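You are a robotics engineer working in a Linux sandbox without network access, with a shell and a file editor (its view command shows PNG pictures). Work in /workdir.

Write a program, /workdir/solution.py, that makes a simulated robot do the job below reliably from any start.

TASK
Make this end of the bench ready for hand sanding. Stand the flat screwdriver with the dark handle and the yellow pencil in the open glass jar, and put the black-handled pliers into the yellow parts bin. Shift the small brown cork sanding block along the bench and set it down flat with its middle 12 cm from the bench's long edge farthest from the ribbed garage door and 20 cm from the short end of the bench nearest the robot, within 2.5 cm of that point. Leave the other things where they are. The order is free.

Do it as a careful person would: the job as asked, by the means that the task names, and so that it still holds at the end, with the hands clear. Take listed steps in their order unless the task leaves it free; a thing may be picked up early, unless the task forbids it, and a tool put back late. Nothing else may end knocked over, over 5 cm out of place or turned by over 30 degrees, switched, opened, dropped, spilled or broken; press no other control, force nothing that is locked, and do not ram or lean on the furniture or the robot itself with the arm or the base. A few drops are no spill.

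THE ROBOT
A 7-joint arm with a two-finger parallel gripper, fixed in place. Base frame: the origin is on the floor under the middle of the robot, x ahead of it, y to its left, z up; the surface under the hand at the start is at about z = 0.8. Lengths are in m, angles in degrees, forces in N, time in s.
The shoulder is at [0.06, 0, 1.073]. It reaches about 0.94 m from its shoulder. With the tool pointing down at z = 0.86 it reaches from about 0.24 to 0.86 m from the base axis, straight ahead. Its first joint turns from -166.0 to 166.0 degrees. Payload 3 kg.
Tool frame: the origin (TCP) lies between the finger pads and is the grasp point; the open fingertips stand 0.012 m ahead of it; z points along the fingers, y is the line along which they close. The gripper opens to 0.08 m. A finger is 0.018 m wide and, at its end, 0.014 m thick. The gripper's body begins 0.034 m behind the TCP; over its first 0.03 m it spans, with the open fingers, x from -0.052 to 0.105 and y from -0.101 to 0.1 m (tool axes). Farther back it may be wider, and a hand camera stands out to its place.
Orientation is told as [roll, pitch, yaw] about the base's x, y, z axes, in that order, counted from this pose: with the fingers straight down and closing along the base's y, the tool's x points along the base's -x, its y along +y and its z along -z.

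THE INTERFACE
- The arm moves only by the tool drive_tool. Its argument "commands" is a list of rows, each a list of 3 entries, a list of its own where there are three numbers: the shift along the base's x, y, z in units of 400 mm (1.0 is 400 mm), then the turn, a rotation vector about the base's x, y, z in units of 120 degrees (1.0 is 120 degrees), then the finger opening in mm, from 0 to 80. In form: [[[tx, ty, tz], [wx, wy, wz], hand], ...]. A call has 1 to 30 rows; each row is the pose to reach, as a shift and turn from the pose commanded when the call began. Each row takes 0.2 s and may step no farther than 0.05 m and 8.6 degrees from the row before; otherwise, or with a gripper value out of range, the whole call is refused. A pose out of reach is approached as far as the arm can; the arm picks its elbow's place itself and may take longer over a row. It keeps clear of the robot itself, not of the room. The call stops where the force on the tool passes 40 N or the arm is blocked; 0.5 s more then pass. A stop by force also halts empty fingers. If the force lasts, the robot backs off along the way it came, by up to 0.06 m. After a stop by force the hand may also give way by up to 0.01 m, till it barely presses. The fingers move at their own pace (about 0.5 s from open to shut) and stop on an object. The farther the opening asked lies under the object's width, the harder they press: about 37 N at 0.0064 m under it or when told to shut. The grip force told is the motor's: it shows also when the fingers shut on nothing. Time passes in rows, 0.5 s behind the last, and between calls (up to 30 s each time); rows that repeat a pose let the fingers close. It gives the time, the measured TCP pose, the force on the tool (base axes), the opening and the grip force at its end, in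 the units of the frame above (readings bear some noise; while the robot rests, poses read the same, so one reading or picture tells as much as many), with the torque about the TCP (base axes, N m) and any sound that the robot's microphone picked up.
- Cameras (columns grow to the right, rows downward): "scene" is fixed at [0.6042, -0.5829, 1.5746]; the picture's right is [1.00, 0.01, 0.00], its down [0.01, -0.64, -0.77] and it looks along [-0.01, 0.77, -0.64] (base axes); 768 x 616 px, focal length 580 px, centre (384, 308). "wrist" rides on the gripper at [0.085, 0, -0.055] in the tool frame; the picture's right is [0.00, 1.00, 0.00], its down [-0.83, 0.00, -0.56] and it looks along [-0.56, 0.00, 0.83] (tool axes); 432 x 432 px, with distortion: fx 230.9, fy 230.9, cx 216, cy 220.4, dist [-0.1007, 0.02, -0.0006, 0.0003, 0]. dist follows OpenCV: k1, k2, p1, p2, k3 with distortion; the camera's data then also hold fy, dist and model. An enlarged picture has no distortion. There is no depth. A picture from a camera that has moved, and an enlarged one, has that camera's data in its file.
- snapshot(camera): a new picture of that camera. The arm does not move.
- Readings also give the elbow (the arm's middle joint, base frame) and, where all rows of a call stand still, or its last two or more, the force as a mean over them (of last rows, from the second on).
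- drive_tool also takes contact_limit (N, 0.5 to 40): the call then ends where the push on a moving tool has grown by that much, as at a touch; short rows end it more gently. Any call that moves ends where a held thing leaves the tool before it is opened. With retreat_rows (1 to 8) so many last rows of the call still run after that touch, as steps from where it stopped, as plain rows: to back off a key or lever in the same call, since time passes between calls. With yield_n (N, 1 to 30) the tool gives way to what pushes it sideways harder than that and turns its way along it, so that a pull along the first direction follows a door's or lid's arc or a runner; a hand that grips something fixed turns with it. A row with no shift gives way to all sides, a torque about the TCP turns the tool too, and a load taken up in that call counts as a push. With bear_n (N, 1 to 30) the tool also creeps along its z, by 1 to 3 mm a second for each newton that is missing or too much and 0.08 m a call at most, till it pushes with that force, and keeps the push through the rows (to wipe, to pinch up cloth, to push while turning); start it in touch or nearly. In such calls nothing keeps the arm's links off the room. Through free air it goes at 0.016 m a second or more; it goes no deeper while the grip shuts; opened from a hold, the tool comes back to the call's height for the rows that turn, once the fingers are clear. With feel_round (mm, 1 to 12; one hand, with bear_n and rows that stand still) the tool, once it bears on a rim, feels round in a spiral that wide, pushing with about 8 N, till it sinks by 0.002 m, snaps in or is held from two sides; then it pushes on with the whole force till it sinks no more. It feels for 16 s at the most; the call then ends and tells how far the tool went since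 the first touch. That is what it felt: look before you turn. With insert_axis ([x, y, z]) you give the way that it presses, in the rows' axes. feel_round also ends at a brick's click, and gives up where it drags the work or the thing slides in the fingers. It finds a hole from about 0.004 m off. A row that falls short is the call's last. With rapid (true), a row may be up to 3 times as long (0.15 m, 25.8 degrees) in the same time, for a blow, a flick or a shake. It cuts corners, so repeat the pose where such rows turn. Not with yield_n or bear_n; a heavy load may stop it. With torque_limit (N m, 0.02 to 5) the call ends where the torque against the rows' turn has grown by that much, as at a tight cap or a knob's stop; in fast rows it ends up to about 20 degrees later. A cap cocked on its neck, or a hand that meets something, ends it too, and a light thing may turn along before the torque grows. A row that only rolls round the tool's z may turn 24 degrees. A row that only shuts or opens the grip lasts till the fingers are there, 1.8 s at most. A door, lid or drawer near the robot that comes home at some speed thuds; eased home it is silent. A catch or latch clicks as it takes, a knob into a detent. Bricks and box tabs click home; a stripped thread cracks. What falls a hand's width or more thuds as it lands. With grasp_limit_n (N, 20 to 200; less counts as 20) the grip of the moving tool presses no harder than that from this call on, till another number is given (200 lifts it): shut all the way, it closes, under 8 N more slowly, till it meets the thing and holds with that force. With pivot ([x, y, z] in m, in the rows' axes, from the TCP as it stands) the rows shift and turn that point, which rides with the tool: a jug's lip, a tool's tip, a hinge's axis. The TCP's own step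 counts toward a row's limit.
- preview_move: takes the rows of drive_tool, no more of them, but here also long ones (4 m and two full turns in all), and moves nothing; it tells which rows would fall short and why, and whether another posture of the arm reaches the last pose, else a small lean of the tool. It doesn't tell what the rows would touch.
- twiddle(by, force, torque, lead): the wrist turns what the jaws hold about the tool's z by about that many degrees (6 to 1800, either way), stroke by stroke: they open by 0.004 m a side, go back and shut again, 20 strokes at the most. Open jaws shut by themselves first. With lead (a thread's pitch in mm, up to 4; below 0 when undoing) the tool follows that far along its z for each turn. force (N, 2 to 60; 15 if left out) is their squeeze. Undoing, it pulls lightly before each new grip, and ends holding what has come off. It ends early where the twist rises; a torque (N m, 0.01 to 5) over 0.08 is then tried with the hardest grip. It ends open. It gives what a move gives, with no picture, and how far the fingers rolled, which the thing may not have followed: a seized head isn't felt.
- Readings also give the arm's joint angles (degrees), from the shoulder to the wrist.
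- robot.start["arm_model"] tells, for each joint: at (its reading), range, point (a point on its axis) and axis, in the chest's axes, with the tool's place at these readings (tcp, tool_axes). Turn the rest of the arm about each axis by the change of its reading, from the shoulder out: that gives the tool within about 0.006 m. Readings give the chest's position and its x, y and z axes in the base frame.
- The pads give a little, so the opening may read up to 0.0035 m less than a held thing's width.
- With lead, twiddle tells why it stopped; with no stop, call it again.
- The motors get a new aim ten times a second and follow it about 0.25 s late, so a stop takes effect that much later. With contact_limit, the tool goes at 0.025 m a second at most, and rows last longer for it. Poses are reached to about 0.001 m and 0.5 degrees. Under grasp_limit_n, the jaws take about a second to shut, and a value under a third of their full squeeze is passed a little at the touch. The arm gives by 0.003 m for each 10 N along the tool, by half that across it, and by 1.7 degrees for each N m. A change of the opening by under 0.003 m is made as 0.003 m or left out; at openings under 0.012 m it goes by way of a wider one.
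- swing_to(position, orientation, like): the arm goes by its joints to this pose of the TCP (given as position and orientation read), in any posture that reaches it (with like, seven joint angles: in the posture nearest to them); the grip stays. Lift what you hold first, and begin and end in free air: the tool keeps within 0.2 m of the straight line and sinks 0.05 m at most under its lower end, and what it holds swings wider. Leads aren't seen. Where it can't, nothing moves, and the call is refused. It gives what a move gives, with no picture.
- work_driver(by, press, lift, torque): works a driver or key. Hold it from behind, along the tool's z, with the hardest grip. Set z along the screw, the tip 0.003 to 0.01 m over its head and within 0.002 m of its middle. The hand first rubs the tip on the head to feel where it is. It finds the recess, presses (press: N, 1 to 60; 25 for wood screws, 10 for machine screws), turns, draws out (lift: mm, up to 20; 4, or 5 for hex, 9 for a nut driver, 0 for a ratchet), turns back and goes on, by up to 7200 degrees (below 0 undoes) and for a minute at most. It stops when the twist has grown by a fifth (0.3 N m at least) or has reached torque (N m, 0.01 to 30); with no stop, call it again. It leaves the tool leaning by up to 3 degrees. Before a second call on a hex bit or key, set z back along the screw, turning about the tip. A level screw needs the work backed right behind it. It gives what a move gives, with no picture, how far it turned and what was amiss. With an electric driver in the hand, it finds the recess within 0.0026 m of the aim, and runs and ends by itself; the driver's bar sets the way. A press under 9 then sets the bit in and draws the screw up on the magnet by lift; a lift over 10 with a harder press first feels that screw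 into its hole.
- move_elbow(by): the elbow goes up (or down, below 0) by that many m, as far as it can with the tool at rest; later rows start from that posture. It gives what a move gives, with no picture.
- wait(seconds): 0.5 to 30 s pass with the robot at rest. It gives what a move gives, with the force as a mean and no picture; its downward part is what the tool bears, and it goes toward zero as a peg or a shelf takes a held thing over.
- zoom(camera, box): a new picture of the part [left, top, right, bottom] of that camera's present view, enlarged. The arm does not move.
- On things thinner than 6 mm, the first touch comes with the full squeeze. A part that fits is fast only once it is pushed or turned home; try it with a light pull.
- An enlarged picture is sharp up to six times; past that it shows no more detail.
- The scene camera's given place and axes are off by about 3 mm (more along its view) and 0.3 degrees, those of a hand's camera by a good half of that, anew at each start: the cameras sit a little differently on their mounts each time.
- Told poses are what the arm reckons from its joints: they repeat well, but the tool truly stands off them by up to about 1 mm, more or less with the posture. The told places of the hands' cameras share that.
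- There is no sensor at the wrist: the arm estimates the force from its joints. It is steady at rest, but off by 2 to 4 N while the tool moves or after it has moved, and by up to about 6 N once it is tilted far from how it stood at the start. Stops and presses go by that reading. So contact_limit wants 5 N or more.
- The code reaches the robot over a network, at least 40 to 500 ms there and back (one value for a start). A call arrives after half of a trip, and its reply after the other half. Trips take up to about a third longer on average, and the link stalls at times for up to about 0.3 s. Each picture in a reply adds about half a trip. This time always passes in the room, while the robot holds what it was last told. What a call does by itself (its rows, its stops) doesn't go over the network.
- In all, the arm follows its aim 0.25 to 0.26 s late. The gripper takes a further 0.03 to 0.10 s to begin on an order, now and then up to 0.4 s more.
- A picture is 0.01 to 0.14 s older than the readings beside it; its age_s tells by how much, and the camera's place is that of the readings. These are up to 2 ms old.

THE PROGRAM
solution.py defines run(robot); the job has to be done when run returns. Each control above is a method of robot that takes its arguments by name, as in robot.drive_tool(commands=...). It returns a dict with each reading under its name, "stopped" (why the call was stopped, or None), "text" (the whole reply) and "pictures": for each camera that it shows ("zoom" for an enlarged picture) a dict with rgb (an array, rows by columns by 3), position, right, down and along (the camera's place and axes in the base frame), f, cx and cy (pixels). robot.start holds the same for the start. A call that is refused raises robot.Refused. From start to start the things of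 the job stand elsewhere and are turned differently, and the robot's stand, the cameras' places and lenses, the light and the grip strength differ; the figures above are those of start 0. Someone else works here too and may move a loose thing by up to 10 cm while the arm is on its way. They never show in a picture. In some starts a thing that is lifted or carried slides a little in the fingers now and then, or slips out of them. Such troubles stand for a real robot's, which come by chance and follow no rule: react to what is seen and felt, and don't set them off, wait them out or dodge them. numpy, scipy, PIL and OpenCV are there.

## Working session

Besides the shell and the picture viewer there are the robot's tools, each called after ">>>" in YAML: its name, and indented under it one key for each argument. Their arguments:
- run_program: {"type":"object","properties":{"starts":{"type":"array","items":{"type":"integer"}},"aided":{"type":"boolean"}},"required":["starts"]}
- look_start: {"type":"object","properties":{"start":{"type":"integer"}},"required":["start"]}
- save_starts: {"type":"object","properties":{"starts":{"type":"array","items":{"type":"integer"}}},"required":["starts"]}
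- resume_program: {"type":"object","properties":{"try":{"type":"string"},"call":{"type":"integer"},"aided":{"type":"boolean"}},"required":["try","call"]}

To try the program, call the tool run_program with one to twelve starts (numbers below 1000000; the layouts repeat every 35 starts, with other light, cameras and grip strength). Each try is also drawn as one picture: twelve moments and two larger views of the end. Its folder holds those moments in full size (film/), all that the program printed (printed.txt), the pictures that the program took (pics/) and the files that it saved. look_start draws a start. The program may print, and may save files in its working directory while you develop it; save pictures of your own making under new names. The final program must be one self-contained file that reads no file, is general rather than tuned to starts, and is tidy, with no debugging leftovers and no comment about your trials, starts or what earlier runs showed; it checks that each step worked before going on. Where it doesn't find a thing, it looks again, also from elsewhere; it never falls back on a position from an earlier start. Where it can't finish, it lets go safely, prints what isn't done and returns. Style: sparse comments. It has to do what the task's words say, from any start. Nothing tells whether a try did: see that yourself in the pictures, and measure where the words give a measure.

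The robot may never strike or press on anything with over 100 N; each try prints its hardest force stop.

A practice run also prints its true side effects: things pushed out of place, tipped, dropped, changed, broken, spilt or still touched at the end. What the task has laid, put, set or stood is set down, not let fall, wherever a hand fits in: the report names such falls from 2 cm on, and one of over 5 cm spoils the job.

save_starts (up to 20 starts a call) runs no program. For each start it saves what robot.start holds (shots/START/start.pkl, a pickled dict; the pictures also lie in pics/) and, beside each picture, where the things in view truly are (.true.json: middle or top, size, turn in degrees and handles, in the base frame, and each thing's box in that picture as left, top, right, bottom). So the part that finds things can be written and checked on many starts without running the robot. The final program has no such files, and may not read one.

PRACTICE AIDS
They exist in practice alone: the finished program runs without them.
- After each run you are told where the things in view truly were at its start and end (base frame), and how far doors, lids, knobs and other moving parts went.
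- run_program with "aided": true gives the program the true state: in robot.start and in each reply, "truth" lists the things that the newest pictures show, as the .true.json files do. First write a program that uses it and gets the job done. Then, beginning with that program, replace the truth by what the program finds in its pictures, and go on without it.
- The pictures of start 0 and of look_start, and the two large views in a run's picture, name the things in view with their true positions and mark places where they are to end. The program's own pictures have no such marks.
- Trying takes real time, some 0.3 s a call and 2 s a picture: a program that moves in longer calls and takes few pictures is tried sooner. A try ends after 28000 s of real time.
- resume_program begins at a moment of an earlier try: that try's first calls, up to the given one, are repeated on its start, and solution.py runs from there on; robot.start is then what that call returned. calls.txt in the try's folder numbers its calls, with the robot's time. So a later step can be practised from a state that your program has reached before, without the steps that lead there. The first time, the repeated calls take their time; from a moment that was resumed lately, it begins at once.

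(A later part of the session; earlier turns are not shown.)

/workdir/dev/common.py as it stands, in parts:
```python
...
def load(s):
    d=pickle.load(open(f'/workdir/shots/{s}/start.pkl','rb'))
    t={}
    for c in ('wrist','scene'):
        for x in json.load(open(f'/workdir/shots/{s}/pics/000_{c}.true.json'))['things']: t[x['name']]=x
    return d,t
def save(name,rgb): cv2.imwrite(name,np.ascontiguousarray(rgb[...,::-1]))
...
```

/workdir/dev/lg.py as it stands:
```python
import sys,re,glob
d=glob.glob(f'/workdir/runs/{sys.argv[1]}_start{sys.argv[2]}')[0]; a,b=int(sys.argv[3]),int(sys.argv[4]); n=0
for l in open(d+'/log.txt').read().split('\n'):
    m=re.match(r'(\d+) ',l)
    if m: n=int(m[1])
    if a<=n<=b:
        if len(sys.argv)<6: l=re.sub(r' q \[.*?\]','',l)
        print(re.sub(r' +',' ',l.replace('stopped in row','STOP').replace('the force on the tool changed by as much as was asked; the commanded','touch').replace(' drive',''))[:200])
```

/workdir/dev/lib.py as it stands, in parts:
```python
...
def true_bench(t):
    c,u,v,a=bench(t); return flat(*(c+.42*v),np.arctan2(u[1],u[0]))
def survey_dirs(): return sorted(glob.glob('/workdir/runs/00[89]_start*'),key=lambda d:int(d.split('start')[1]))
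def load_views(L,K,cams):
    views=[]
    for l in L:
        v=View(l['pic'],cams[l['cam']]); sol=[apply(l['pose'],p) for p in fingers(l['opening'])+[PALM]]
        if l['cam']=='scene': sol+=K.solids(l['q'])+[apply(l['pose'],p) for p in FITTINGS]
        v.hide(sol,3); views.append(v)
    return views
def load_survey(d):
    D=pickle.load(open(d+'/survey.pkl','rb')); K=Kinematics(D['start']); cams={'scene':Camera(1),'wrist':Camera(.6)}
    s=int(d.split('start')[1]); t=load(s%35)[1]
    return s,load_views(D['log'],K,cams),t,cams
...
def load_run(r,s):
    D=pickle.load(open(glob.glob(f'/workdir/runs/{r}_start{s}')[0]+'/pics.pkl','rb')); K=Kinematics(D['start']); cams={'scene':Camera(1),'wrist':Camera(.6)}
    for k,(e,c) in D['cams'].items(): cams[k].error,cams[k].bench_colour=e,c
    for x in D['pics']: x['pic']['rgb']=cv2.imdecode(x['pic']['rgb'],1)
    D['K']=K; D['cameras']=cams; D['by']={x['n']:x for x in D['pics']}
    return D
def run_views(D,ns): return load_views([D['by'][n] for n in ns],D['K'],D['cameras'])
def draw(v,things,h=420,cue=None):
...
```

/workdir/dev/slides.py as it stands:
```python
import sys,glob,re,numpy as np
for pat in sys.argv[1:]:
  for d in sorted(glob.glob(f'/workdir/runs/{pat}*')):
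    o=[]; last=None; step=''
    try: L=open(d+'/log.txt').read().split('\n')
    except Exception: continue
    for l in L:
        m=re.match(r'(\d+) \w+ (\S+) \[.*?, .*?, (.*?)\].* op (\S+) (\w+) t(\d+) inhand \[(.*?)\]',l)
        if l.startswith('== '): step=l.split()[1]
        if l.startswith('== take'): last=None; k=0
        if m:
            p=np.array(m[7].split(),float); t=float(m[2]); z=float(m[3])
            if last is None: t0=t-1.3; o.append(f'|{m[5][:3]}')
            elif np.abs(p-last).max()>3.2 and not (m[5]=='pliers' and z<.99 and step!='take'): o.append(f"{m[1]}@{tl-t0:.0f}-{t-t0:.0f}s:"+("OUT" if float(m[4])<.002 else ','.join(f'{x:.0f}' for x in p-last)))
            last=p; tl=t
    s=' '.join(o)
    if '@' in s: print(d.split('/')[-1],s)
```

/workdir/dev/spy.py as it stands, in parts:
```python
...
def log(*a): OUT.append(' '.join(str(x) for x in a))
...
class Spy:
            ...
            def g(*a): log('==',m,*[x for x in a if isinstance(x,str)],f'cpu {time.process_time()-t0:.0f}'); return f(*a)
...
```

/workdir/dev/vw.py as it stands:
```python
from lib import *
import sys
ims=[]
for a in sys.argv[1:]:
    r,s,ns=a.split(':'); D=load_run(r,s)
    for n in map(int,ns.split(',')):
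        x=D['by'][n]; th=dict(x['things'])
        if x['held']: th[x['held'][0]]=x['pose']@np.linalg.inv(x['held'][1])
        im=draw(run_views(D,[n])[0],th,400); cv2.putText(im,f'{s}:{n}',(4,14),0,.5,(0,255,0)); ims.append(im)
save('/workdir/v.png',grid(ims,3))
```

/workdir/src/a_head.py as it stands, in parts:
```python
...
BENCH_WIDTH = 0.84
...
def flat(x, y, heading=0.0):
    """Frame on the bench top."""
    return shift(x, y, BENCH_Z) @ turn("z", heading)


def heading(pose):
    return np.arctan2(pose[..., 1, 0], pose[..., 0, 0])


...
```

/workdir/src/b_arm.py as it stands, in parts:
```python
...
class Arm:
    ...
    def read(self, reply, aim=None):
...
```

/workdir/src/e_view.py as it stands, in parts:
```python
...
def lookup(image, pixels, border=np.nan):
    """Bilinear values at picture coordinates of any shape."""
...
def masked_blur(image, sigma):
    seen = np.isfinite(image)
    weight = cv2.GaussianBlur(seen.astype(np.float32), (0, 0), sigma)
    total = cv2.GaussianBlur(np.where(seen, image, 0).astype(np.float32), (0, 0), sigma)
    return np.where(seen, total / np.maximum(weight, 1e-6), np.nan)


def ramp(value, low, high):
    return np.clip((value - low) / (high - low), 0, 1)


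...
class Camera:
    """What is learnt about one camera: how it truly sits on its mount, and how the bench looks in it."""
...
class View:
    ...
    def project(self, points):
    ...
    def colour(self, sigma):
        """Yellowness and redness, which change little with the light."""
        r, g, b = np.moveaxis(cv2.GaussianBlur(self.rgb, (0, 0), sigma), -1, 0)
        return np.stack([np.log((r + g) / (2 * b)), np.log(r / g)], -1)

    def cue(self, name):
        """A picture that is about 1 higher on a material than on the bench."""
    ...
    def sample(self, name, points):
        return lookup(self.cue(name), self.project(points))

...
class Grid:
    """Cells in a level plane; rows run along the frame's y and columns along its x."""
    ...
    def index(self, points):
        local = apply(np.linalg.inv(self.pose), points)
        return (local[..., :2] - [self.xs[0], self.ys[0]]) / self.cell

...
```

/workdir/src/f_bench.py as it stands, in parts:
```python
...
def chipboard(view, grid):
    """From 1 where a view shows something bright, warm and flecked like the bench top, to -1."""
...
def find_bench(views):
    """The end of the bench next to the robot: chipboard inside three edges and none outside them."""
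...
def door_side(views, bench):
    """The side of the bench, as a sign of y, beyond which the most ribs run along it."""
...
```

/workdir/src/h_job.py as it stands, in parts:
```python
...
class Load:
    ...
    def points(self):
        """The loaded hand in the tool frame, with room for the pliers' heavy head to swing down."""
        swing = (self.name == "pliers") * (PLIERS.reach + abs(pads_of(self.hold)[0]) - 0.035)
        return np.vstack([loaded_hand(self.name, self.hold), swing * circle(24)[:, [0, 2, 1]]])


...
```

```bash
cd /workdir/dev && python3 lg.py 013 88 0 300 | grep -v "^   see" | sed -n 1,140p | cut -c1-200
```

```text
== survey cpu 0
3 4.2 [0.637, 0.437, 1.144] F 0.7 op 0.0799 
6 8.5 [0.398, 0.292, 1.145] F -0.5 op 0.0799 
9 13.7 [0.747, 0.306, 1.195] F 0.6 op 0.0799 
12 17.9 [0.543, 0.058, 1.204] F -0.4 op 0.0799 
 see bin [0.834 0.382 0.8 ] -164 err [ 1. -0.] [0.76]
 see sander [0.703 0.039 0.8 ] 97 err [-1. 0.] [0.32]
 see jar [0.534 0.411 0.8 ] 135 err [-0. -1.] [0.37]
 see block [0.302 0.252 0.8 ] -45 err [-1. -0.] [0.87]
 see screwdriver [0.42 0.094 0.812] -78 err [ 0. -0.] [0.42]
 see pliers [ 0.507 -0.125 0.808] -167 err [ 1. -6.] [0.59]
 see pencil [0.481 0.211 0.804] -122 err [ 0. -0.] [0.87]
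== take pencil cpu 25
15 48.2 [0.481, 0.21, 0.992] F 0.0 op 0.0263 
 see pencil [0.482 0.211 0.804] -122 err [ 1. -0.] [0.91 0.91 2.1 ]
18 54.6 [0.481, 0.211, 0.873] F 0.3 op 0.0263 
 see sander [0.701 0.034 0.8 ] 100 err [-3. -5.] [0.27 0.16 0.78]
 see pencil [0.482 0.212 0.804] -122 err [1. 1.] [0.91 0.91 2.01]
21 58.5 [0.481, 0.211, 0.825] F 0.1 op 0.0263 
22 60.9 [0.482, 0.211, 0.812] F -0.6 op 0.0263 STOP 9: touch pos 
23 61.8 [0.481, 0.211, 0.814] F -1.0 op 0.0263 
 see screwdriver [0.425 0.081 0.812] -80 err [ 5. -13.] [0.24 0.18 0.62]
 see pencil [0.481 0.211 0.804] -122 err [ 0. -0.] [0.85 0.85 1.66]
26 65.6 [0.481, 0.211, 0.813] F -1.0 op 0.0065 
27 66.9 [0.481, 0.211, 0.831] F -1.3 op 0.0065 pencil t90 inhand [ 1. -1. 10.] 
28 69.4 [0.481, 0.211, 0.994] F 0.4 op 0.0065 pencil t90 inhand [ 1. -1. 10.] 
 hold pencil [ 0. 0. 10.] -0 -> [ 0. 0. 10.] -0
== lay cpu 29
31 73.8 [0.534, -0.002, 0.993] F -0.4 op 0.0065 pencil t90 inhand [1. 0. 9.] 
 see screwdriver [0.419 0.096 0.812] -78 err [-1. 2.] [0.26 0.26 0.55]
 hold pencil [ 0. 0. 10.] -0 -> [ 0. 0. 10.] -0
34 83.0 [0.534, -0.002, 0.834] F -0.9 op 0.0065 pencil t90 inhand [ 1. -0. 10.] 
35 86.4 [0.534, -0.002, 0.813] F 0.6 op 0.0065 pencil t90 inhand [ 1. -1. 9.] STOP 13: touch po 
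36 87.8 [0.534, -0.002, 0.813] F 0.4 op 0.0065 pencil t90 inhand [ 1. -0. 9.] 
37 89.5 [0.534, -0.002, 0.813] F 0.3 op 0.0266 
38 90.9 [0.534, -0.003, 0.833] F -0.2 op 0.0266 
39 93.2 [0.534, -0.002, 0.992] F -0.6 op 0.0266 
 see screwdriver [0.43 0.07 0.812] -78 err [ 10. -24.] [0.27 0.27 0.49]
 see pencil [ 0.535 -0.002 0.804] -80 err [-0. 1.] [0.89 0.87 2.1 ]
== take pencil cpu 32
42 99.4 [0.524, 0.057, 0.996] F 1.0 op 0.0266 
 see screwdriver [0.419 0.094 0.812] -78 err [-1. 0.] [0.31 0.24 0.74]
 see pencil [ 0.535 -0.002 0.804] -80 err [-0. 1.] [0.88 0.87 2.02]
45 107.0 [0.524, 0.057, 0.876] F 0.1 op 0.0266 
 see pencil [ 0.535 -0.002 0.804] -80 err [0. 1.] [0.89 0.89 2.4 ]
48 110.5 [0.524, 0.058, 0.828] F 0.6 op 0.0266 
49 113.0 [0.524, 0.057, 0.815] F 1.8 op 0.0263 STOP 9: touch pos 
50 113.9 [0.524, 0.057, 0.816] F 0.4 op 0.0266 
 see pencil [ 0.535 -0.003 0.804] -80 err [0. 0.] [0.88 0.88 2.36]
53 116.4 [0.524, 0.057, 0.816] F 1.0 op 0.0065 
54 117.7 [0.524, 0.057, 0.834] F -0.3 op 0.0065 pencil t90 inhand [45. -1. 43.] 
55 120.2 [0.524, 0.057, 0.996] F -0.2 op 0.0065 pencil t90 inhand [46. -0. 43.] 
 hold pencil [45. -0. 43.] 32 -> [45. -0. 43.] 32
== put_in cpu 36
58 126.6 [0.522, 0.411, 1.11] F 0.4 op 0.0065 pencil t159 inhand [45. -1. 42.] 
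 see jar [0.534 0.411 0.8 ] 135 err [-0. -1.] [0.41 0.41 1.42]
 hold pencil [45. -0. 43.] 32 -> [45. -0. 43.] 32
61 134.1 [0.522, 0.411, 0.962] F 1.5 op 0.0065 pencil t159 inhand [45. -1. 43.] 
62 136.6 [0.522, 0.411, 0.946] F 0.0 op 0.0065 pencil t159 inhand [45. -1. 43.] 
 put pencil: cost 0.0027 left 0.000
 see jar [0.533 0.412 0.8 ] 135 err [-1. 0.] [0.33 0.33 0.42]
 MOVED pencil [0.532, 0.412, 0.885] [0.525, 0.412, 0.872] 104.0 105.0 tilt 158
65 138.8 [0.522, 0.411, 0.946] F 0.0 op 0.0144 
66 140.2 [0.521, 0.411, 0.965] F 0.4 op 0.0144 
67 141.2 [0.522, 0.411, 1.002] F 0.1 op 0.0144 
== confirm pencil cpu 37
 see pencil in jar [0.524 0.413 0.872] 4 err [-1. 1.] [0.76]
== take pliers cpu 37
70 152.2 [0.521, -0.036, 0.999] F -0.4 op 0.0763 
71 153.7 [0.522, -0.122, 0.992] F 0.2 op 0.0763 
 see screwdriver [0.42 0.092 0.812] -78 err [ 0. -2.] [0.2 0.25 0.5 ]
 see pliers [ 0.508 -0.126 0.808] -166 err [ 2. -7.] [0.59 0.52 2.13]
74 161.3 [0.522, -0.122, 0.873] F -0.3 op 0.0763 
 see pliers [ 0.508 -0.127 0.808] -165 err [ 2. -8.] [0.59 0.59 1.2 ]
77 164.8 [0.522, -0.122, 0.825] F -0.3 op 0.0763 
78 167.4 [0.522, -0.123, 0.812] F 2.9 op 0.0763 STOP 9: touch pos 
79 168.3 [0.522, -0.123, 0.813] F -1.0 op 0.0763 
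 see pliers [ 0.508 -0.127 0.808] -166 err [ 2. -8.] [0.49 0.48 0.95]
82 170.8 [0.522, -0.123, 0.813] F -0.9 op 0.0518 
83 172.1 [0.522, -0.123, 0.832] F -2.3 op 0.0518 pliers t1 inhand [14. 8. 5.] 
84 175.0 [0.522, -0.123, 1.047] F -2.0 op 0.0518 pliers t1 inhand [15. 7. 6.] 
 hold pliers [15. -0. 5.] -0 -> [15. -0. 5.] -0
== lay cpu 42
87 180.0 [0.509, -0.06, 1.047] F -2.5 op 0.0518 pliers t1 inhand [14. 7. 5.] 
 see sander [0.703 0.04 0.8 ] 97 err [-1. 1.] [0.36 0.13 0.66]
 see screwdriver [0.419 0.095 0.812] -78 err [-1. 1.] [0.22 0.22 0.41]
 hold pliers [15. -0. 5.] -0 -> [15. -0. 5.] -0
90 183.1 [0.509, -0.06, 1.047] F -2.5 op 0.0518 pliers t1 inhand [14. 7. 6.] 
 see screwdriver [0.418 0.097 0.812] -77 err [-2. 3.] [0.2 0.22 0.41]
 hold pliers [15. -0. 5.] -0 -> [15. -0. 5.] -0
93 194.4 [0.51, -0.061, 0.833] F -2.1 op 0.0518 pliers t0 inhand [15. 7. 6.] 
94 197.8 [0.509, -0.061, 0.813] F -2.0 op 0.0518 pliers t1 inhand [15. 7. 5.] STOP 13: touch po 
95 199.3 [0.509, -0.061, 0.813] F -1.9 op 0.0518 pliers t1 inhand [15. 7. 5.] 
96 201.0 [0.509, -0.061, 0.813] F -0.3 op 0.076 
97 202.3 [0.509, -0.06, 0.833] F -1.0 op 0.076 
98 204.6 [0.509, -0.06, 0.992] F -0.6 op 0.076 
 see pliers [ 0.506 -0.047 0.808] 102 err [-8. -2.] [0.6 0.5 2.13]
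== take pliers cpu 46
101 214.1 [0.519, -0.107, 0.999] F -1.3 op 0.076 
102 215.4 [0.519, -0.112, 0.994] F -0.3 op 0.076 
 see screwdriver [0.422 0.087 0.812] -78 err [ 2. -7.] [0.31 0.24 0.6 ]
 see pliers [ 0.506 -0.046 0.808] 101 err [-8. -1.] [0.58 0.55 1.84]
105 222.9 [0.519, -0.112, 0.874] F -1.6 op 0.076 
 see screwdriver [0.426 0.077 0.812] -85 err [ 6. -17.] [0.26 0.13 0.37]
108 227.6 [0.519, -0.112, 0.827] F 0.0 op 0.076 
109 230.1 [0.519, -0.112, 0.814] F 0.5 op 0.076 STOP 9: touch pos 
110 231.0 [0.52, -0.112, 0.815] F 0.3 op 0.076 
 see screwdriver [0.425 0.085 0.812] -86 err [ 5. -9.] [ 0.25 -0.03 0.31]
113 234.5 [0.519, -0.112, 0.814] F 0.2 op 0.0544 
114 235.8 [0.519, -0.112, 0.834] F -2.4 op 0.0544 pliers t1 inhand [-62. -8. 23.] 
115 239.3 [0.519, -0.112, 1.097] F -1.9 op 0.0544 pliers t1 inhand [-62. -8. 24.] 
 hold pliers [-63. -0. 24.] 165 -> [-61. -0. 22.] 167
== put_in cpu 52
118 247.0 [0.808, 0.337, 1.11] F -2.7 op 0.0536 pliers t56 inhand [-62. -7. 31.] 
119 248.3 [0.838, 0.382, 1.11] F -2.0 op 0.0536 pliers t61 inhand [-61. -7. 31.] 
 see bin [0.834 0.382 0.8 ] -164 err [ 1. -0.] [0.81 0.81 1.49]
 hold pliers [-61. -0. 22.] 167 -> [-64. -0. 32.] 165
122 250.7 [0.838, 0.383, 1.121] F -2.8 op 0.0536 pliers t60 inhand [-61. -7. 31.] 
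123 252.2 [0.831, 0.381, 1.11] F -1.5 op 0.0536 pliers t52 inhand [-62. -8. 30.] 
 see bin [0.834 0.382 0.8 ] -164 err [ 1. -0.] [0.78 0.78 1.62]
 hold pliers [-64. -0. 32.] 165 -> [-64. -0. 32.] 165
 MOVED parts bin [0.833, 0.382, 0.862] [0.84, 0.383, 0.862] -74.0 -74.0 tilt 0
126 255.5 [0.831, 0.381, 1.07] F 0.8 op 0.0 pliers t179 inhand [-128. 50. 225.] STOP 4: the held thing left the tool; the commanded pose is now the measured one 
127 256.9 [0.831, 0.381, 1.07] F 0.8 op 0.0 pliers t179 inhand [-128. 50. 225.] 
PRINT pliers: the pliers slipped out of the fingers
== put_aside cpu 54
== survey cpu 54
128 260.3 [0.562, 0.472, 1.204] F -1.1 op 0.0 
131 264.7 [0.346, 0.257, 1.204] F -0.6 op 0.0 
134 269.3 [0.754, 0.25, 1.196] F 0.2 op 0.0 
137 276.7 [0.651, -0.046, 1.156] F 0.4 op 0.0 
138 278.4 [0.634, -0.098, 1.144] F -0.3 op 0.0 
 see bin [0.84 0.381 0.8 ] -164 err [ 0. -2.] [0.77]
 see sander [0.703 0.04 0.8 ] 97 err [-1. 1.] [0.3]
 see jar [0.534 0.411 0.8 ] 135 err [-0. -1.] [0.37]
 see block [0.302 0.251 0.8 ] 136 err [-1. -1.] [0.72]
 see screwdriver [0.42 0.093 0.812] -78 err [ 0. -1.] [0.38]
 see pliers [0.41 0.07 0.808] 99 err [-453. -267.] [0.27]
== confirm pliers cpu 67
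 dark share 0.000
```

```bash
cd /workdir/dev && python3 slides.py 011 012 013 014 | cut -c1-260; python3 lg.py 015 88 0 300 | cut -c1-160 | head -30
```

```text
011_start35 |pen 34@13-22s:-57,130,390 |pen |pli 89@1-4s:-40,-1,27 95@13-20s:-1,73,262 96@20-23s:0,-78,17 |scr 125@11-13s:0,1,5 |blo
011_start39 |pen |pen |pli 75@4-9s:-10,0,13 |blo 333@4-10s:-3,-6,1
011_start44 |pen |pen |pli |pli 162@1-4s:24,-2,21 163@4-10s:27,3,11 |scr |blo
011_start51 |pen |pen |pli 77@1-4s:-68,-5,42 83@10-17s:-50,-485,1070 84@17-22s:241,470,133 |scr |blo
011_start66 |pen |pen |scr |pli |blo 192@11-15s:-198,219,254
012_start70 |pen |pen 55@1-3s:OUT |pen |pli |pli |scr 171@4-10s:-5,1,7 |blo
012_start71 |pen |pen |pli |pli 137@1-4s:OUT 138@4-6s:OUT |pli |blo |scr
012_start72 |pen |pen |pli |pli 112@1-5s:-16,0,10 |scr |blo
012_start74 |pen |pen |pli 84@1-5s:-4,-1,3 |scr 120@4-11s:2,1,6 |blo |blo
012_start78 |pen |pli 57@1-5s:-15,0,9 |scr |blo
013_start74 |pen |pen |pli |scr 111@1-4s:3,0,4 |blo
013_start83 |pen |pen |pli |scr 147@11-18s:2,-1,-7 |blo
013_start86 |pen |pen |pli |pli 111@1-3s:OUT |pli 142@1-5s:1,1,4 |scr |blo
013_start88 |pen |pen |pli |pli 118@5-12s:0,1,7 126@18-21s:OUT |scr |blo
014_start91 |pen |pli |scr 87@4-9s:-3,1,4 |bloTraceback (most recent call last):
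  File "/workdir/dev/lg.py", line 3, in <module>
    for l in open(d+'/log.txt').read().split('\n'):
             ~~~~^^^^^^^^^^^^^^
FileNotFoundError: [Errno 2] No such file or directory: '/workdir/runs/015_start88/log.txt'
```

```bash
cd /workdir/dev && cat > t_87.py <<'E'
from lib import *
import sys
D=load_run('014',87); P=[x for x in D['pics'] if not x['things']]; ns=[x['n'] for x in P]; print(ns)
for c in D['cameras'].values(): c.error=np.zeros(6)
tb=true_bench(P[-1]['truth']) if 'sheet sander' in P[-1]['truth'] else None
print('final',D['bench'][:2,3],np.degrees(heading(D['bench'])))
V=run_views(D,ns)
def ribs(views,bench):
    o={}
    for side in (-1, 1):
        grid = Grid(bench, (-0.3, 1.5), sorted((0.46 * side, 1.2 * side)), 0.005)
        counts = []
        for view in views:
            slope = np.gradient(masked_blur(view.sample("light", grid.points), 1), axis=0)
            seen = np.isfinite(slope).sum(1)
            line = np.nansum(np.clip(slope / 0.03, -1, 1), 1) / np.maximum(seen, 80)
            counts.append(ndimage.label(line > 0.5)[1] + ndimage.label(line < -0.5)[1])
        o[side]=counts
    return o
for sel in (V[:1],V[:9],V[:17],V[:1]+V[9:25]):
    b=find_bench(sel); print(len(sel),b[:2,3],np.degrees(heading(b)),door_side(sel,b),ribs(sel,b))
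E
python3 t_87.py
```

```text
[2, 4, 5, 7, 8, 10, 11, 13, 14, 16, 17, 19, 20, 22, 23, 25, 26, 28, 29, 31, 32, 34, 35, 37, 38]
final [0.46999549 0.17369551] 90.0
1 [0.05 0.59] 0.0 None {-1: [0], 1: [0]}
9 [0.05 0.59] 0.0 1 {-1: [0, 0, 0, 0, 0, 0, 0, 0, 0], 1: [0, 4, 0, 0, 0, 3, 0, 0, 0]}
17 [0.46 0.17] 90.0 -1 {-1: [6, 0, 0, 0, 0, 2, 0, 0, 0, 0, 0, 0, 0, 0, 0, 0, 0], 1: [1, 0, 0, 0, 0, 0, 0, 0, 0, 0, 1, 0, 0, 0, 0, 0, 0]}
17 [0.47 0.17] 90.0 -1 {-1: [6, 0, 0, 0, 0, 0, 0, 0, 0, 0, 0, 0, 0, 4, 0, 0, 0], 1: [1, 0, 1, 0, 0, 0, 0, 0, 0, 0, 0, 0, 0, 0, 0, 0, 0]}
```

```bash
cd /workdir/dev && ls ../runs/014_start87 ../runs/014_start87/pics | head -30; cat common.py; python3 vw.py 014:87:2,4,5,7,8,10,11,13,14
```

```text
../runs/014_start87:
calls.txt
film
film.png
log.txt
pics
pics.pkl
printed.txt
solution.py

../runs/014_start87/pics:
000_scene.json
000_scene.png
000_wrist.json
000_wrist.png
001_scene.json
001_scene.png
002_wrist.json
002_wrist.png
004_wrist.json
004_wrist.png
005_zoom.json
005_zoom.png
008_wrist.json
008_wrist.png
009_zoom.json
009_zoom.png
011_wrist.json
011_wrist.png
012_zoom.json
import pickle, json, numpy as np, cv2
def load(s):
    d=pickle.load(open(f'/workdir/shots/{s}/start.pkl','rb'))
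    t={}
    for c in ('wrist','scene'):
        for x in json.load(open(f'/workdir/shots/{s}/pics/000_{c}.true.json'))['things']: t[x['name']]=x
    return d,t
def save(name,rgb): cv2.imwrite(name,np.ascontiguousarray(rgb[...,::-1]))
def grid(ims,n):
    h=max(i.shape[0] for i in ims); w=max(i.shape[1] for i in ims)
    rows=(len(ims)+n-1)//n
    o=np.zeros((rows*h,n*w,3),np.uint8)
    for k,i in enumerate(ims):
        if i.ndim==2: i=np.dstack([i]*3)
        o[k//n*h:k//n*h+i.shape[0],k%n*w:k%n*w+i.shape[1]]=i
    return o
def bench(t):
    """true corner (near short end / edge far from door), u along the bench away from the end, v toward the door"""
    a=np.radians(t['flat screwdriver']['yaw']-327); a=np.round(a/np.radians(15))*np.radians(15)
    u=-np.array([np.cos(a),np.sin(a)]); v=np.array([-np.sin(a),np.cos(a)])
    c=np.array(t['pencil']['centre'][:2])-0.3887*u-0.2887*v
    return c,u,v,np.degrees(a)
from scipy.spatial.transform import Rotation as Rot
R0=np.diag([-1.,1,-1])
def pose(r): return np.array(r['position']), Rot.from_euler('xyz',r['orientation'],degrees=True).as_matrix()@R0
def proj(pic,P):
    d=np.asarray(P)-pic['position']; z=d@pic['along']; x=(d@pic['right'])/z; y=(d@pic['down'])/z
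    if 'dist' in pic:
        k1,k2,p1,p2,k3=pic['dist']; r2=x*x+y*y; g=1+k1*r2+k2*r2*r2
        x,y=x*g+2*p1*x*y+p2*(r2+2*x*x), y*g+p1*(r2+2*y*y)+2*p2*x*y
    return np.stack([pic['cx']+pic['f']*x, pic['cy']+pic['f']*y],-1)
def plane(pic,o,ea,eb,ra,rb,res,step=0.01,gain=1.0):
    A=np.arange(ra[0],ra[1],res); B=np.arange(rb[0],rb[1],res)
    P=o+A[None,:,None]*ea+B[:,None,None]*eb
    uv=(proj(pic,P)-.5).astype(np.float32)
    im=cv2.remap(pic['rgb'],uv[...,0],uv[...,1],cv2.INTER_LINEAR)
    im=(255*np.clip(im/255*gain,0,1)**0.7).astype(np.uint8)
    if step:
        ov=im.copy()
        for a in np.arange(np.ceil(ra[0]/step)*step,ra[1],step):
            x=int(round((a-ra[0])/res)); cv2.line(ov,(x,0),(x,len(B)),(0,255,255) if abs(a)<1e-6 else (0,160,255),1); cv2.putText(im,f'{a*1000:.0f}',(x,10),0,.33,(255,255,255))
        for b in np.arange(np.ceil(rb[0]/step)*step,rb[1],step):
            y=int(round((b-rb[0])/res)); cv2.line(ov,(0,y),(len(A),y),(0,255,255) if abs(b)<1e-6 else (0,160,255),1); cv2.putText(im,f'{b*1000:.0f}',(0,y),0,.33,(255,255,255))
        im=cv2.addWeighted(im,.7,ov,.3,0)
    return im
```

View /workdir/v.png

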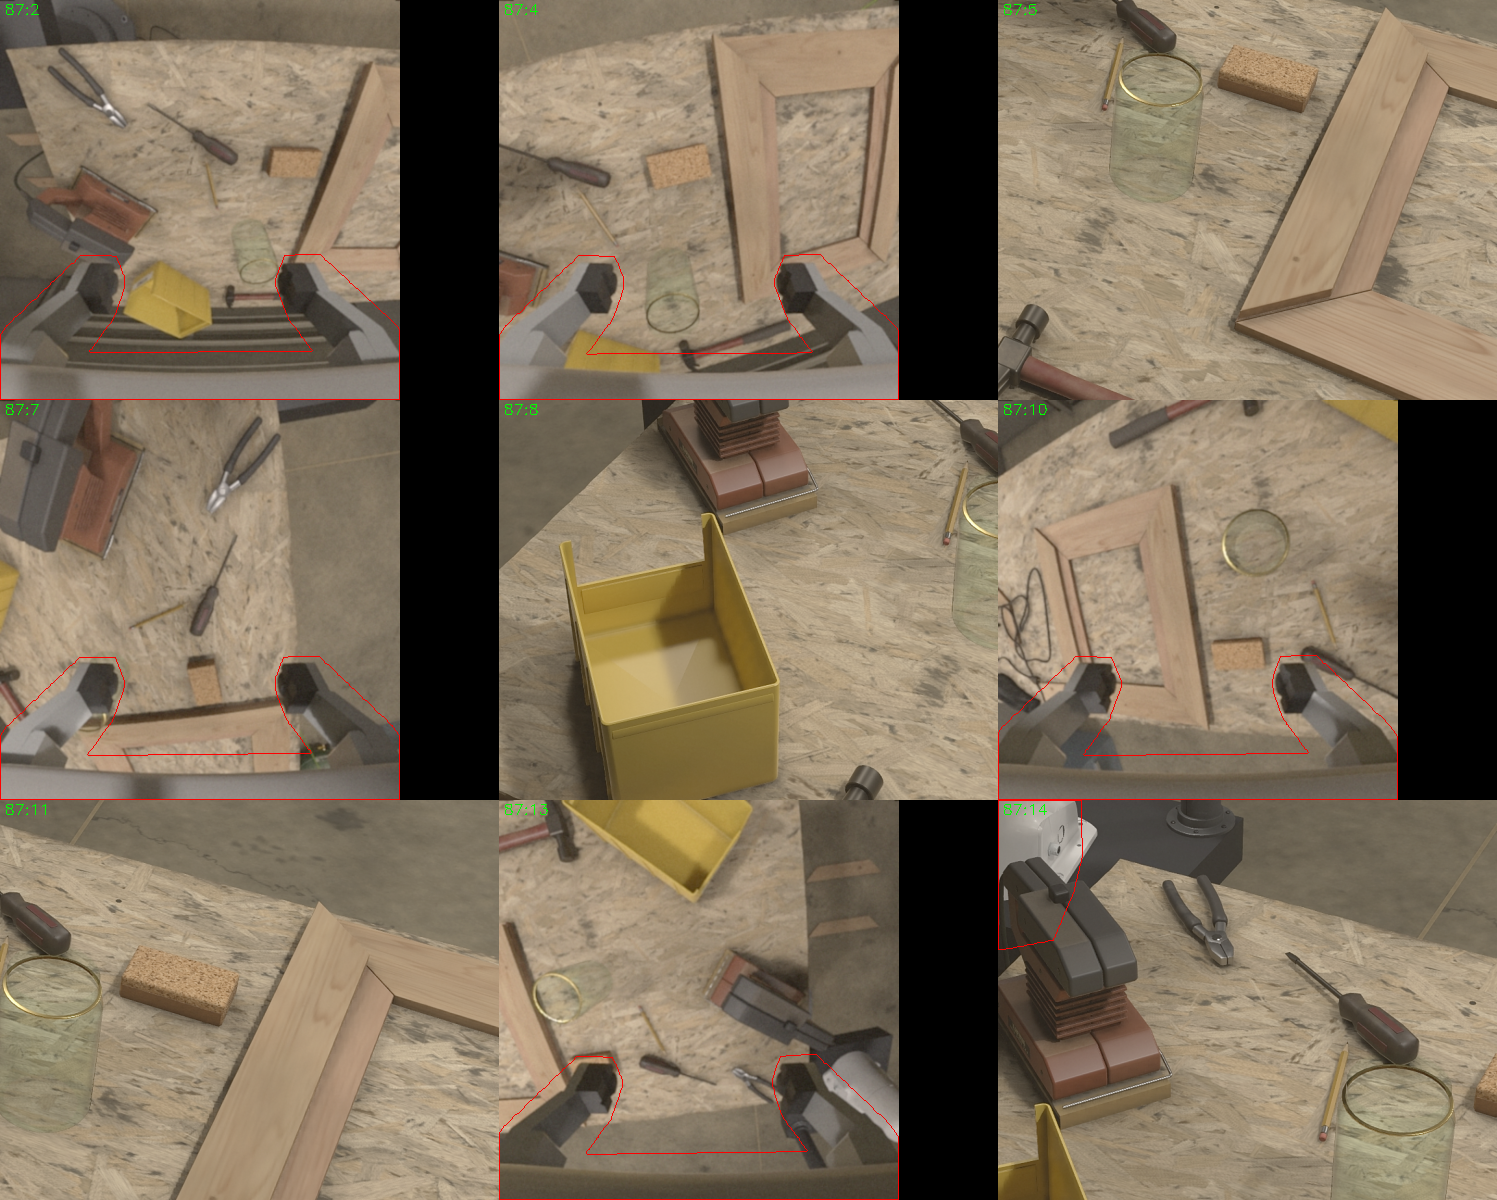

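```bash
cd /workdir/dev && cat >> lib.py <<'E'
def file_pic(path):
    p=json.load(open(path+'.json')); p=dict(p.get('camera',p)) if isinstance(p.get('camera'),dict) else p
    p['rgb']=cv2.imread(path+'.png')[...,::-1]; return p
E
cat ../runs/014_start87/pics/001_scene.json; echo; cat > t_87.py <<'E'
from lib import *
import sys
D=load_run('014',87); P=[x for x in D['pics'] if not x['things']]; ns=[x['n'] for x in P]
for c in D['cameras'].values(): c.error=np.zeros(6)
sc=dict(P[0],cam='scene',pic=file_pic('/workdir/runs/014_start87/pics/001_scene'))
V=load_views([sc]+P,D['K'],D['cameras'])
grid_=Grid(flat(0, 0), (-1.8, 1.8), (-1.8, 1.8), 0.01)
ims=[draw(V[0],{},720)]
for sel in (V[:2],V[:10]):
    layers = np.array([chipboard(view, grid_) for view in sel])
    wood = (np.nansum(layers, 0) / np.maximum(np.isfinite(layers).sum(0), 1)).astype(np.float32)
    b=find_bench(sel); print(b[:2,3],np.degrees(heading(b)))
    ims.append(cv2.resize(((wood+1)*127).astype(np.uint8)[::-1],None,fx=2,fy=2))
save('/workdir/v.png',grid(ims,2))
E
python3 t_87.py
```

```text
{"position": [1.4663, 0.9616, 1.7696], "right": [-0.4574, 0.8893, 0.0], "down": [0.4977, 0.256, -0.8287], "along": [-0.7369, -0.3791, -0.5597], "f": 846.2, "cx": 384.0, "cy": 308.0, "age_s": 0.088}
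[0.05 0.59] 0.0
[0.46 0.17] 90.0
```

View /workdir/v.png

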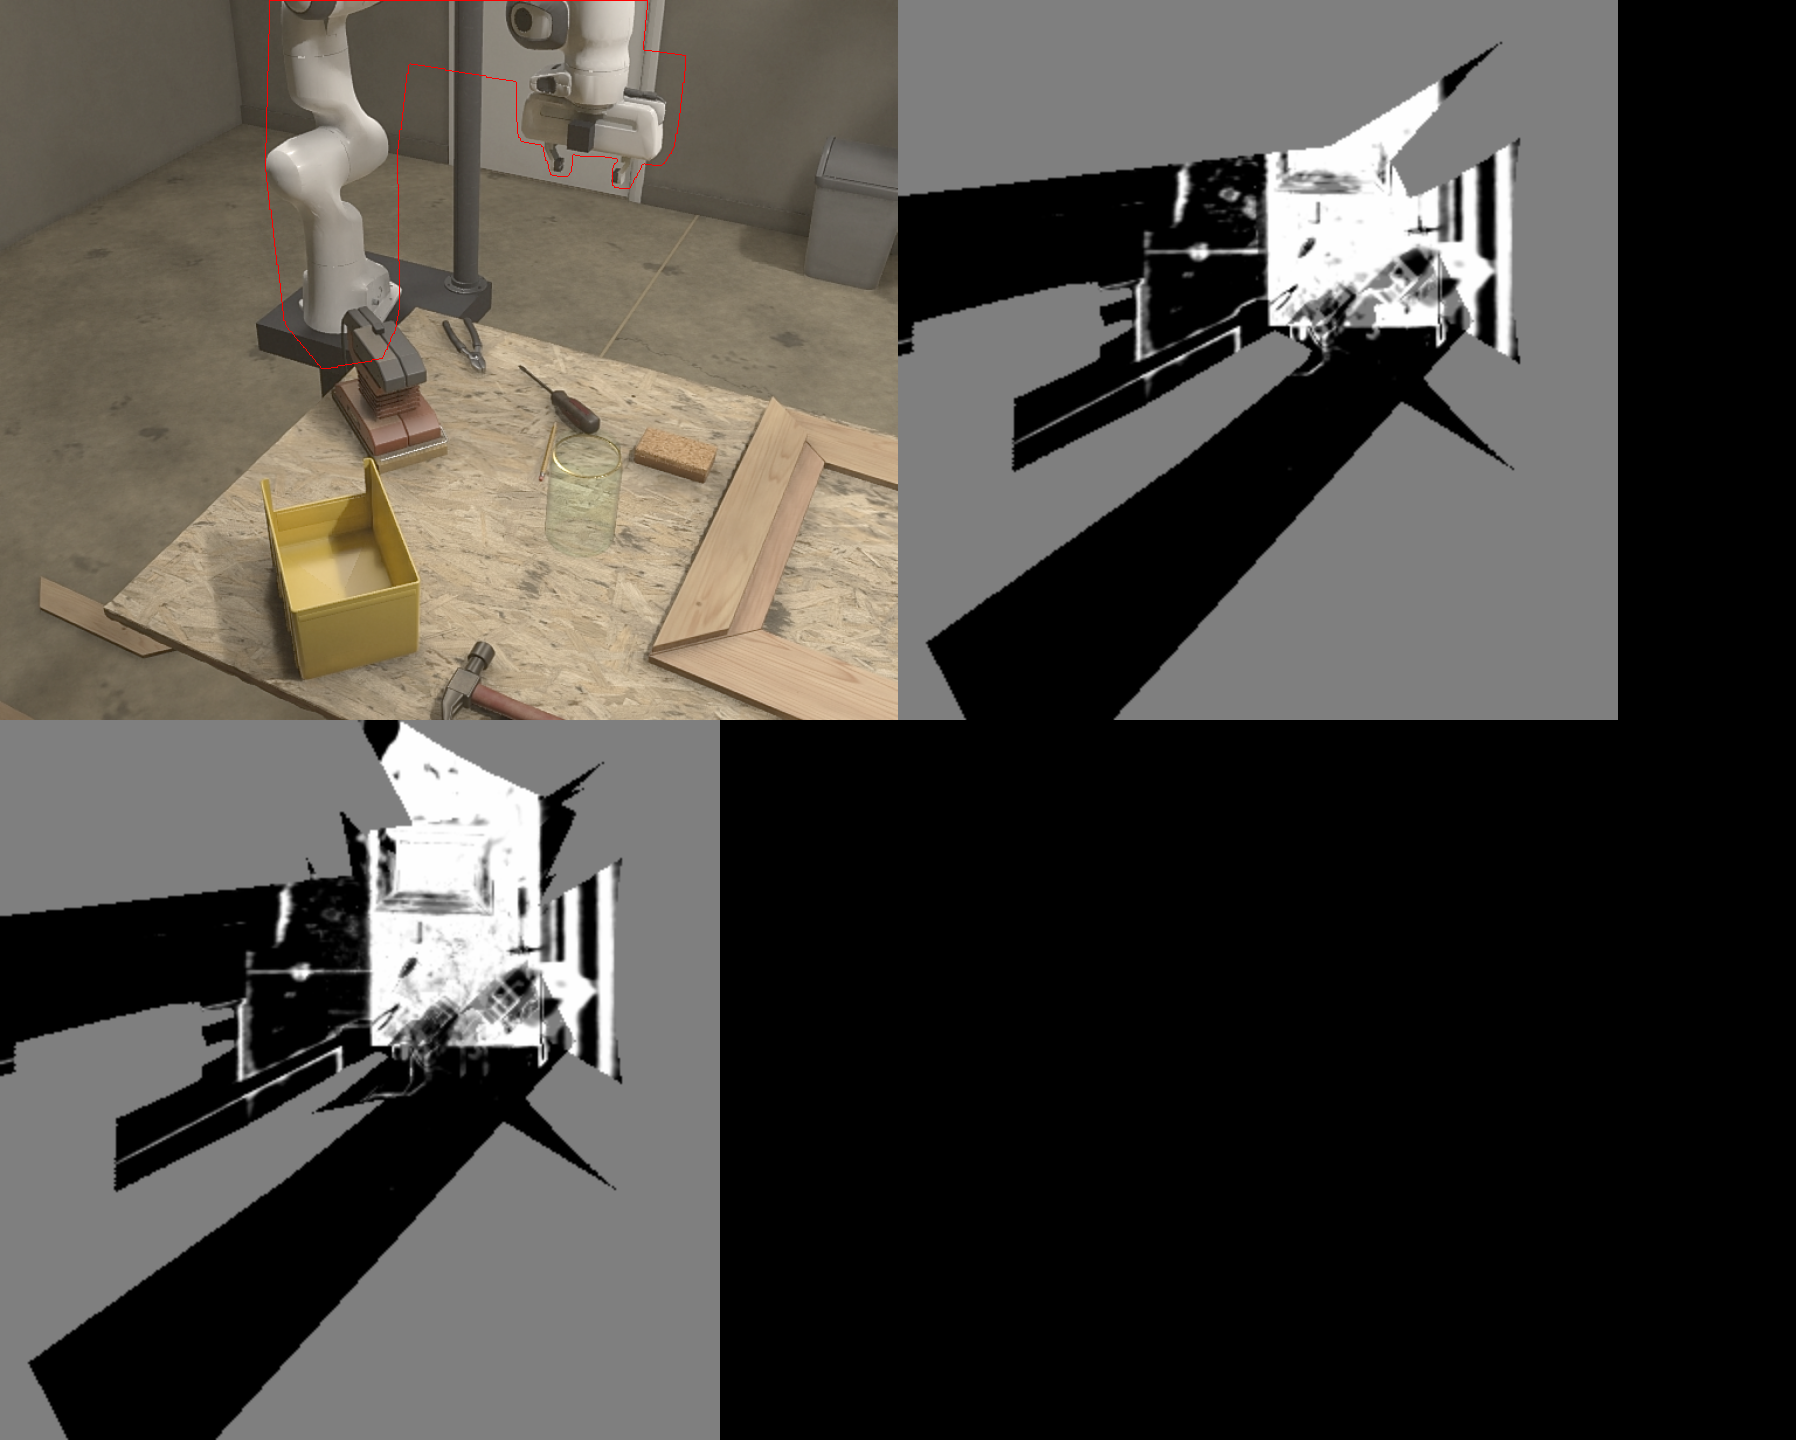

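```bash
cd /workdir/dev && cat >> lib.py <<'E'
def first_tours(part=None):
    """(tag, views of the start and first tour, true bench)"""
    jobs=[('s',d) for d in survey_dirs()]+[('r',d) for d in sorted(glob.glob('/workdir/runs/01[1-9]_start*')+glob.glob('/workdir/runs/0[2-9]*_start*')) if os.path.exists(d+'/pics.pkl')]
    for kind,d in (jobs if part is None else jobs[part::2]):
        s=int(d.split('start')[1]); tb=true_bench(load(s%35)[1])
        if kind=='s': V=load_survey(d)[1]
        else:
            D=load_run(d.split('/')[-1][:3],s); P=[x for x in D['pics'] if not x['things']]
            if not P: continue
            cams={'scene':Camera(1),'wrist':Camera(.6)}
            if P[0]['cam']!='scene': P=[dict(P[0],cam='scene',pic=file_pic(d+'/pics/000_scene'))]+P
            V=load_views(P[:10],D['K'],cams)
        yield d.split('/')[-1].replace('_start',':'),V,tb
E
sed -i '1s/import glob/import glob,os/' lib.py
cat > t_bm.py <<'E'
from lib import *
import sys
def chip2(view, grid):
    light = view.cue("light")
    dy, dx = np.gradient(masked_blur(light, 1))
    k = np.minimum(1, 0.05 / (np.hypot(dx, dy) + 1e-6)); dx, dy = k*dx, k*dy
    xx, yy, xy = (masked_blur(a, 4) for a in (dx * dx, dy * dy, dx * dy))
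    flecks = np.sqrt(np.maximum(0, (xx + yy) / 2 - np.hypot((xx - yy) / 2, xy)))
    bright = np.exp(masked_blur(light, 1.5)) * ramp(view.colour(2)[..., 0], 0.1, 0.2)
    image = np.log(1e-3 + bright * np.sqrt(flecks))
    image = 2 * ramp(image - np.nanpercentile(image, 93), -0.9, -0.45) - 1
    return lookup(image.astype(np.float32), view.project(grid.points))
grid_=Grid(flat(0, 0), (-1.8, 1.8), (-1.8, 1.8), 0.01)
def margins(layers,tb,L=90):
    grid=grid_
    wood = (np.nansum(layers, 0) / np.maximum(np.isfinite(layers).sum(0), 1)).astype(np.float32)
    middle, half = (len(grid.xs) / 2,) * 2, 42
    x, y = np.meshgrid(grid.xs, grid.ys)
    outside = np.hypot(np.maximum(x, 0), np.maximum(np.abs(y) - BENCH_WIDTH / 2, 0))
    allowed = (outside > 0.05) & (outside < 0.7) & (x > -1.1)
    good=bad=-9
    for degrees in np.arange(0, 360, 3):
        turned = cv2.warpAffine(wood, cv2.getRotationMatrix2D(middle, float(degrees), 1), wood.shape)
        def mean(x0, x1, y0, y1):
            box = cv2.blur(turned, (x1 - x0, y1 - y0), anchor=(0, 0), borderType=cv2.BORDER_CONSTANT)
            return np.roll(box, (-y0, -x0), (0, 1))
        end = mean(0, 8, -half, half) - mean(-8, 0, -half, half)
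        sides = sum(mean(0, 90, *sorted((k * half, k * (half - 8)))) - mean(0, 90, *sorted((k * half, k * (half + 8)))) for k in (-1, 1))
        score = np.where(allowed, 1.5 * end + sides + 2 * mean(0, L, -half, half) - mean(-30, 0, -half, half), -9)
        p=(np.linalg.inv(flat(0,0,np.radians(degrees)))@tb); near=(np.hypot(x-p[0,3],y-p[1,3])<.1)&(abs(heading(p))<.2)
        good=max(good,score[near].max(initial=-9)); bad=max(bad,score[~near].max())
    return good-bad
for tag,V,tb in first_tours(int(sys.argv[1])):
    o=f'{tag:8}'
    for f in (chipboard,chip2):
        Ls=np.array([f(v,grid_) for v in V]); o+=f' | {margins(Ls[:2],tb):5.1f} {margins(Ls,tb):5.1f}'
    R={}
    for side in (-1,1):
        grid = Grid(tb, (-0.3, 1.5), sorted((0.46 * side, 1.2 * side)), 0.005); c=[]
        for view in V:
            slope = np.gradient(masked_blur(view.sample("light", grid.points), 1), axis=0)
            line = np.nansum(np.clip(slope / 0.03, -1, 1), 1) / np.maximum(np.isfinite(slope).sum(1), 80)
            c.append(ndimage.label(line > 0.5)[1] + ndimage.label(line < -0.5)[1])
        R[side]=sorted(c)[-3:]
    print(o,len(V),R[-1],R[1],flush=True)
E
export OMP_NUM_THREADS=1; (python3 t_bm.py 0 > o0.txt 2>&1 & python3 t_bm.py 1 > o1.txt 2>&1; wait); cat o0.txt o1.txt | sort
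```

```text
008:0    |   1.4   1.2 |   1.0   1.0 10 [12, 12, 14] [0, 0, 1]
008:1    |   1.2   1.5 |   1.9   1.9 10 [8, 9, 12] [0, 0, 2]
008:2    |   1.1   1.4 |   1.1   1.6 10 [10, 11, 12] [0, 0, 0]
008:3    |   1.1   1.0 |   1.1   1.6 10 [9, 9, 13] [0, 0, 2]
009:12   |   0.6   0.9 |   1.1   1.2 10 [6, 8, 10] [0, 0, 2]
009:15   |   0.7   1.3 |   1.8   1.6 10 [7, 7, 12] [0, 0, 3]
009:17   |   1.1   1.1 |   1.4   1.6 10 [10, 12, 14] [0, 0, 0]
009:20   |  -0.3   1.3 |   0.1   1.9 10 [0, 5, 12] [0, 0, 0]
009:23   |  -0.2   1.5 |  -0.2   2.1 10 [0, 0, 10] [0, 0, 1]
009:27   |  -0.4   0.4 |   0.2   1.1 10 [6, 11, 12] [0, 3, 3]
009:29   |   0.5   1.2 |   1.0   1.6 10 [0, 2, 7] [0, 0, 2]
009:31   |   0.5   1.1 |   1.0   1.5 10 [1, 3, 8] [0, 0, 1]
009:33   |   0.7   1.1 |   0.9   1.3 10 [6, 7, 12] [0, 0, 0]
009:4    |   0.8   1.1 |   0.8   0.6 10 [9, 11, 15] [0, 0, 1]
009:6    |   1.6   1.3 |   1.2   1.7 10 [2, 11, 15] [0, 0, 1]
009:9    |   0.4   1.7 |   0.5   1.9 10 [0, 4, 10] [1, 1, 1]
011:35   |   1.5   1.4 |   1.6   1.7 10 [8, 11, 14] [0, 0, 1]
011:39   |   1.2   1.0 |   1.6   1.4 10 [6, 6, 8] [0, 0, 0]
011:41   |   0.7   1.4 |   1.1   1.5 10 [0, 5, 6] [0, 0, 1]
011:44   |   0.9   1.7 |   1.0   2.1 10 [1, 3, 9] [0, 0, 1]
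011:51   |   0.7   1.5 |   1.0   1.7 10 [4, 8, 12] [0, 0, 0]
011:66   |   0.5   1.1 |   0.8   1.4 10 [4, 6, 16] [0, 1, 1]
012:70   |   0.5   0.8 |   0.5   0.5 10 [7, 7, 13] [0, 0, 1]
012:71   |  -0.0   0.2 |  -0.1   0.4 10 [2, 6, 9] [0, 1, 3]
012:72   |   1.2   1.5 |   1.4   1.7 10 [7, 11, 11] [0, 1, 2]
012:73   |   1.4   1.8 |   0.9   1.8 10 [0, 7, 11] [0, 0, 1]
012:74   |   0.9   1.0 |   1.0   1.1 10 [9, 10, 15] [0, 0, 1]
012:75   |   0.8   1.1 |   0.9   1.0 10 [10, 11, 12] [0, 0, 0]
012:78   |   0.1   0.9 |   0.7   1.5 10 [7, 12, 13] [0, 0, 0]
012:79   |   0.2   1.5 |  -0.3   1.7 10 [1, 13, 13] [0, 1, 2]
012:80   |   0.3   1.6 |   0.6   1.9 10 [1, 7, 11] [0, 0, 1]
012:81   |   1.1   1.4 |   0.6   0.8 10 [2, 3, 10] [0, 0, 0]
013:74   |   0.9   1.0 |   1.0   1.1 10 [8, 10, 15] [0, 0, 1]
013:76   |   1.4   1.2 |   1.4   1.5 10 [6, 12, 15] [0, 0, 1]
013:77   |   0.4   1.1 |   0.7   1.3 10 [8, 10, 13] [0, 0, 1]
013:82   |   0.3   0.9 |   1.3   1.0 10 [5, 5, 15] [0, 0, 0]
013:83   |   1.8   1.7 |   2.1   2.0 10 [12, 13, 14] [0, 0, 0]
013:84   |   0.9   1.5 |   1.1   1.8 10 [7, 12, 14] [0, 1, 2]
013:85   |   1.5   1.5 |   1.6   1.8 10 [10, 11, 15] [0, 1, 1]
013:86   |   1.3   1.4 |   1.6   1.6 10 [4, 7, 13] [0, 0, 0]
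013:88   |   1.2   1.2 |   1.2   0.9 10 [9, 10, 10] [0, 0, 1]
013:89   |   0.9   1.0 |   0.9   0.6 10 [4, 9, 9] [0, 0, 3]
013:90   |   1.9   1.9 |   1.9   2.1 10 [11, 13, 14] [0, 0, 1]
014:87   |  -0.1   0.4 |   0.5   1.1 10 [0, 2, 6] [0, 1, 2]
014:91   |   1.4   1.3 |   0.7   1.0 10 [4, 6, 14] [1, 1, 4]
```

```bash
cd /workdir/dev && python3 - <<'E'
s=open('t_bm.py').read()
a=s.index('def margins'); 
open('t_bm1.py','w').write(s[:a]+'''
out=[]
for tag,V,tb in first_tours(int(sys.argv[1])):
    W=[]
    for f in (chipboard,chip2):
        Ls=np.array([f(v,grid_) for v in V])
        for l in (Ls[:2],Ls): W.append((np.nansum(l, 0) / np.maximum(np.isfinite(l).sum(0), 1)).astype(np.float16))
    out.append((tag,W,tb))
pickle.dump(out,open(f'/tmp/wood{sys.argv[1]}.pkl','wb'))
''')
E
export OMP_NUM_THREADS=1; (python3 t_bm1.py 0 & python3 t_bm1.py 1; wait)
cat > t_bm2.py <<'E'
from lib import *
D=sorted(pickle.load(open('/tmp/wood0.pkl','rb'))+pickle.load(open('/tmp/wood1.pkl','rb')),key=lambda x:x[0])
ims=[]
for tag,W,tb in D:
    if tag in('012:71','009:27','014:87','012:70','009:4','013:89'):
        for w in (W[1],W[3]):
            w=w.astype(np.float32); g=Grid(tb,(-.5,1.7),(-1.1,1.1),.006); ix=(g.points[...,:2]+1.8)/.01+.5
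            im=((np.nan_to_num(lookup(w,ix))+1)*127).astype(np.uint8)[::-1].copy(); cv2.putText(im,tag,(4,14),0,.5,255); ims.append(im)
save('/workdir/v.png',grid(ims,4))
E
python3 t_bm2.py
```

```text
(no output)
```

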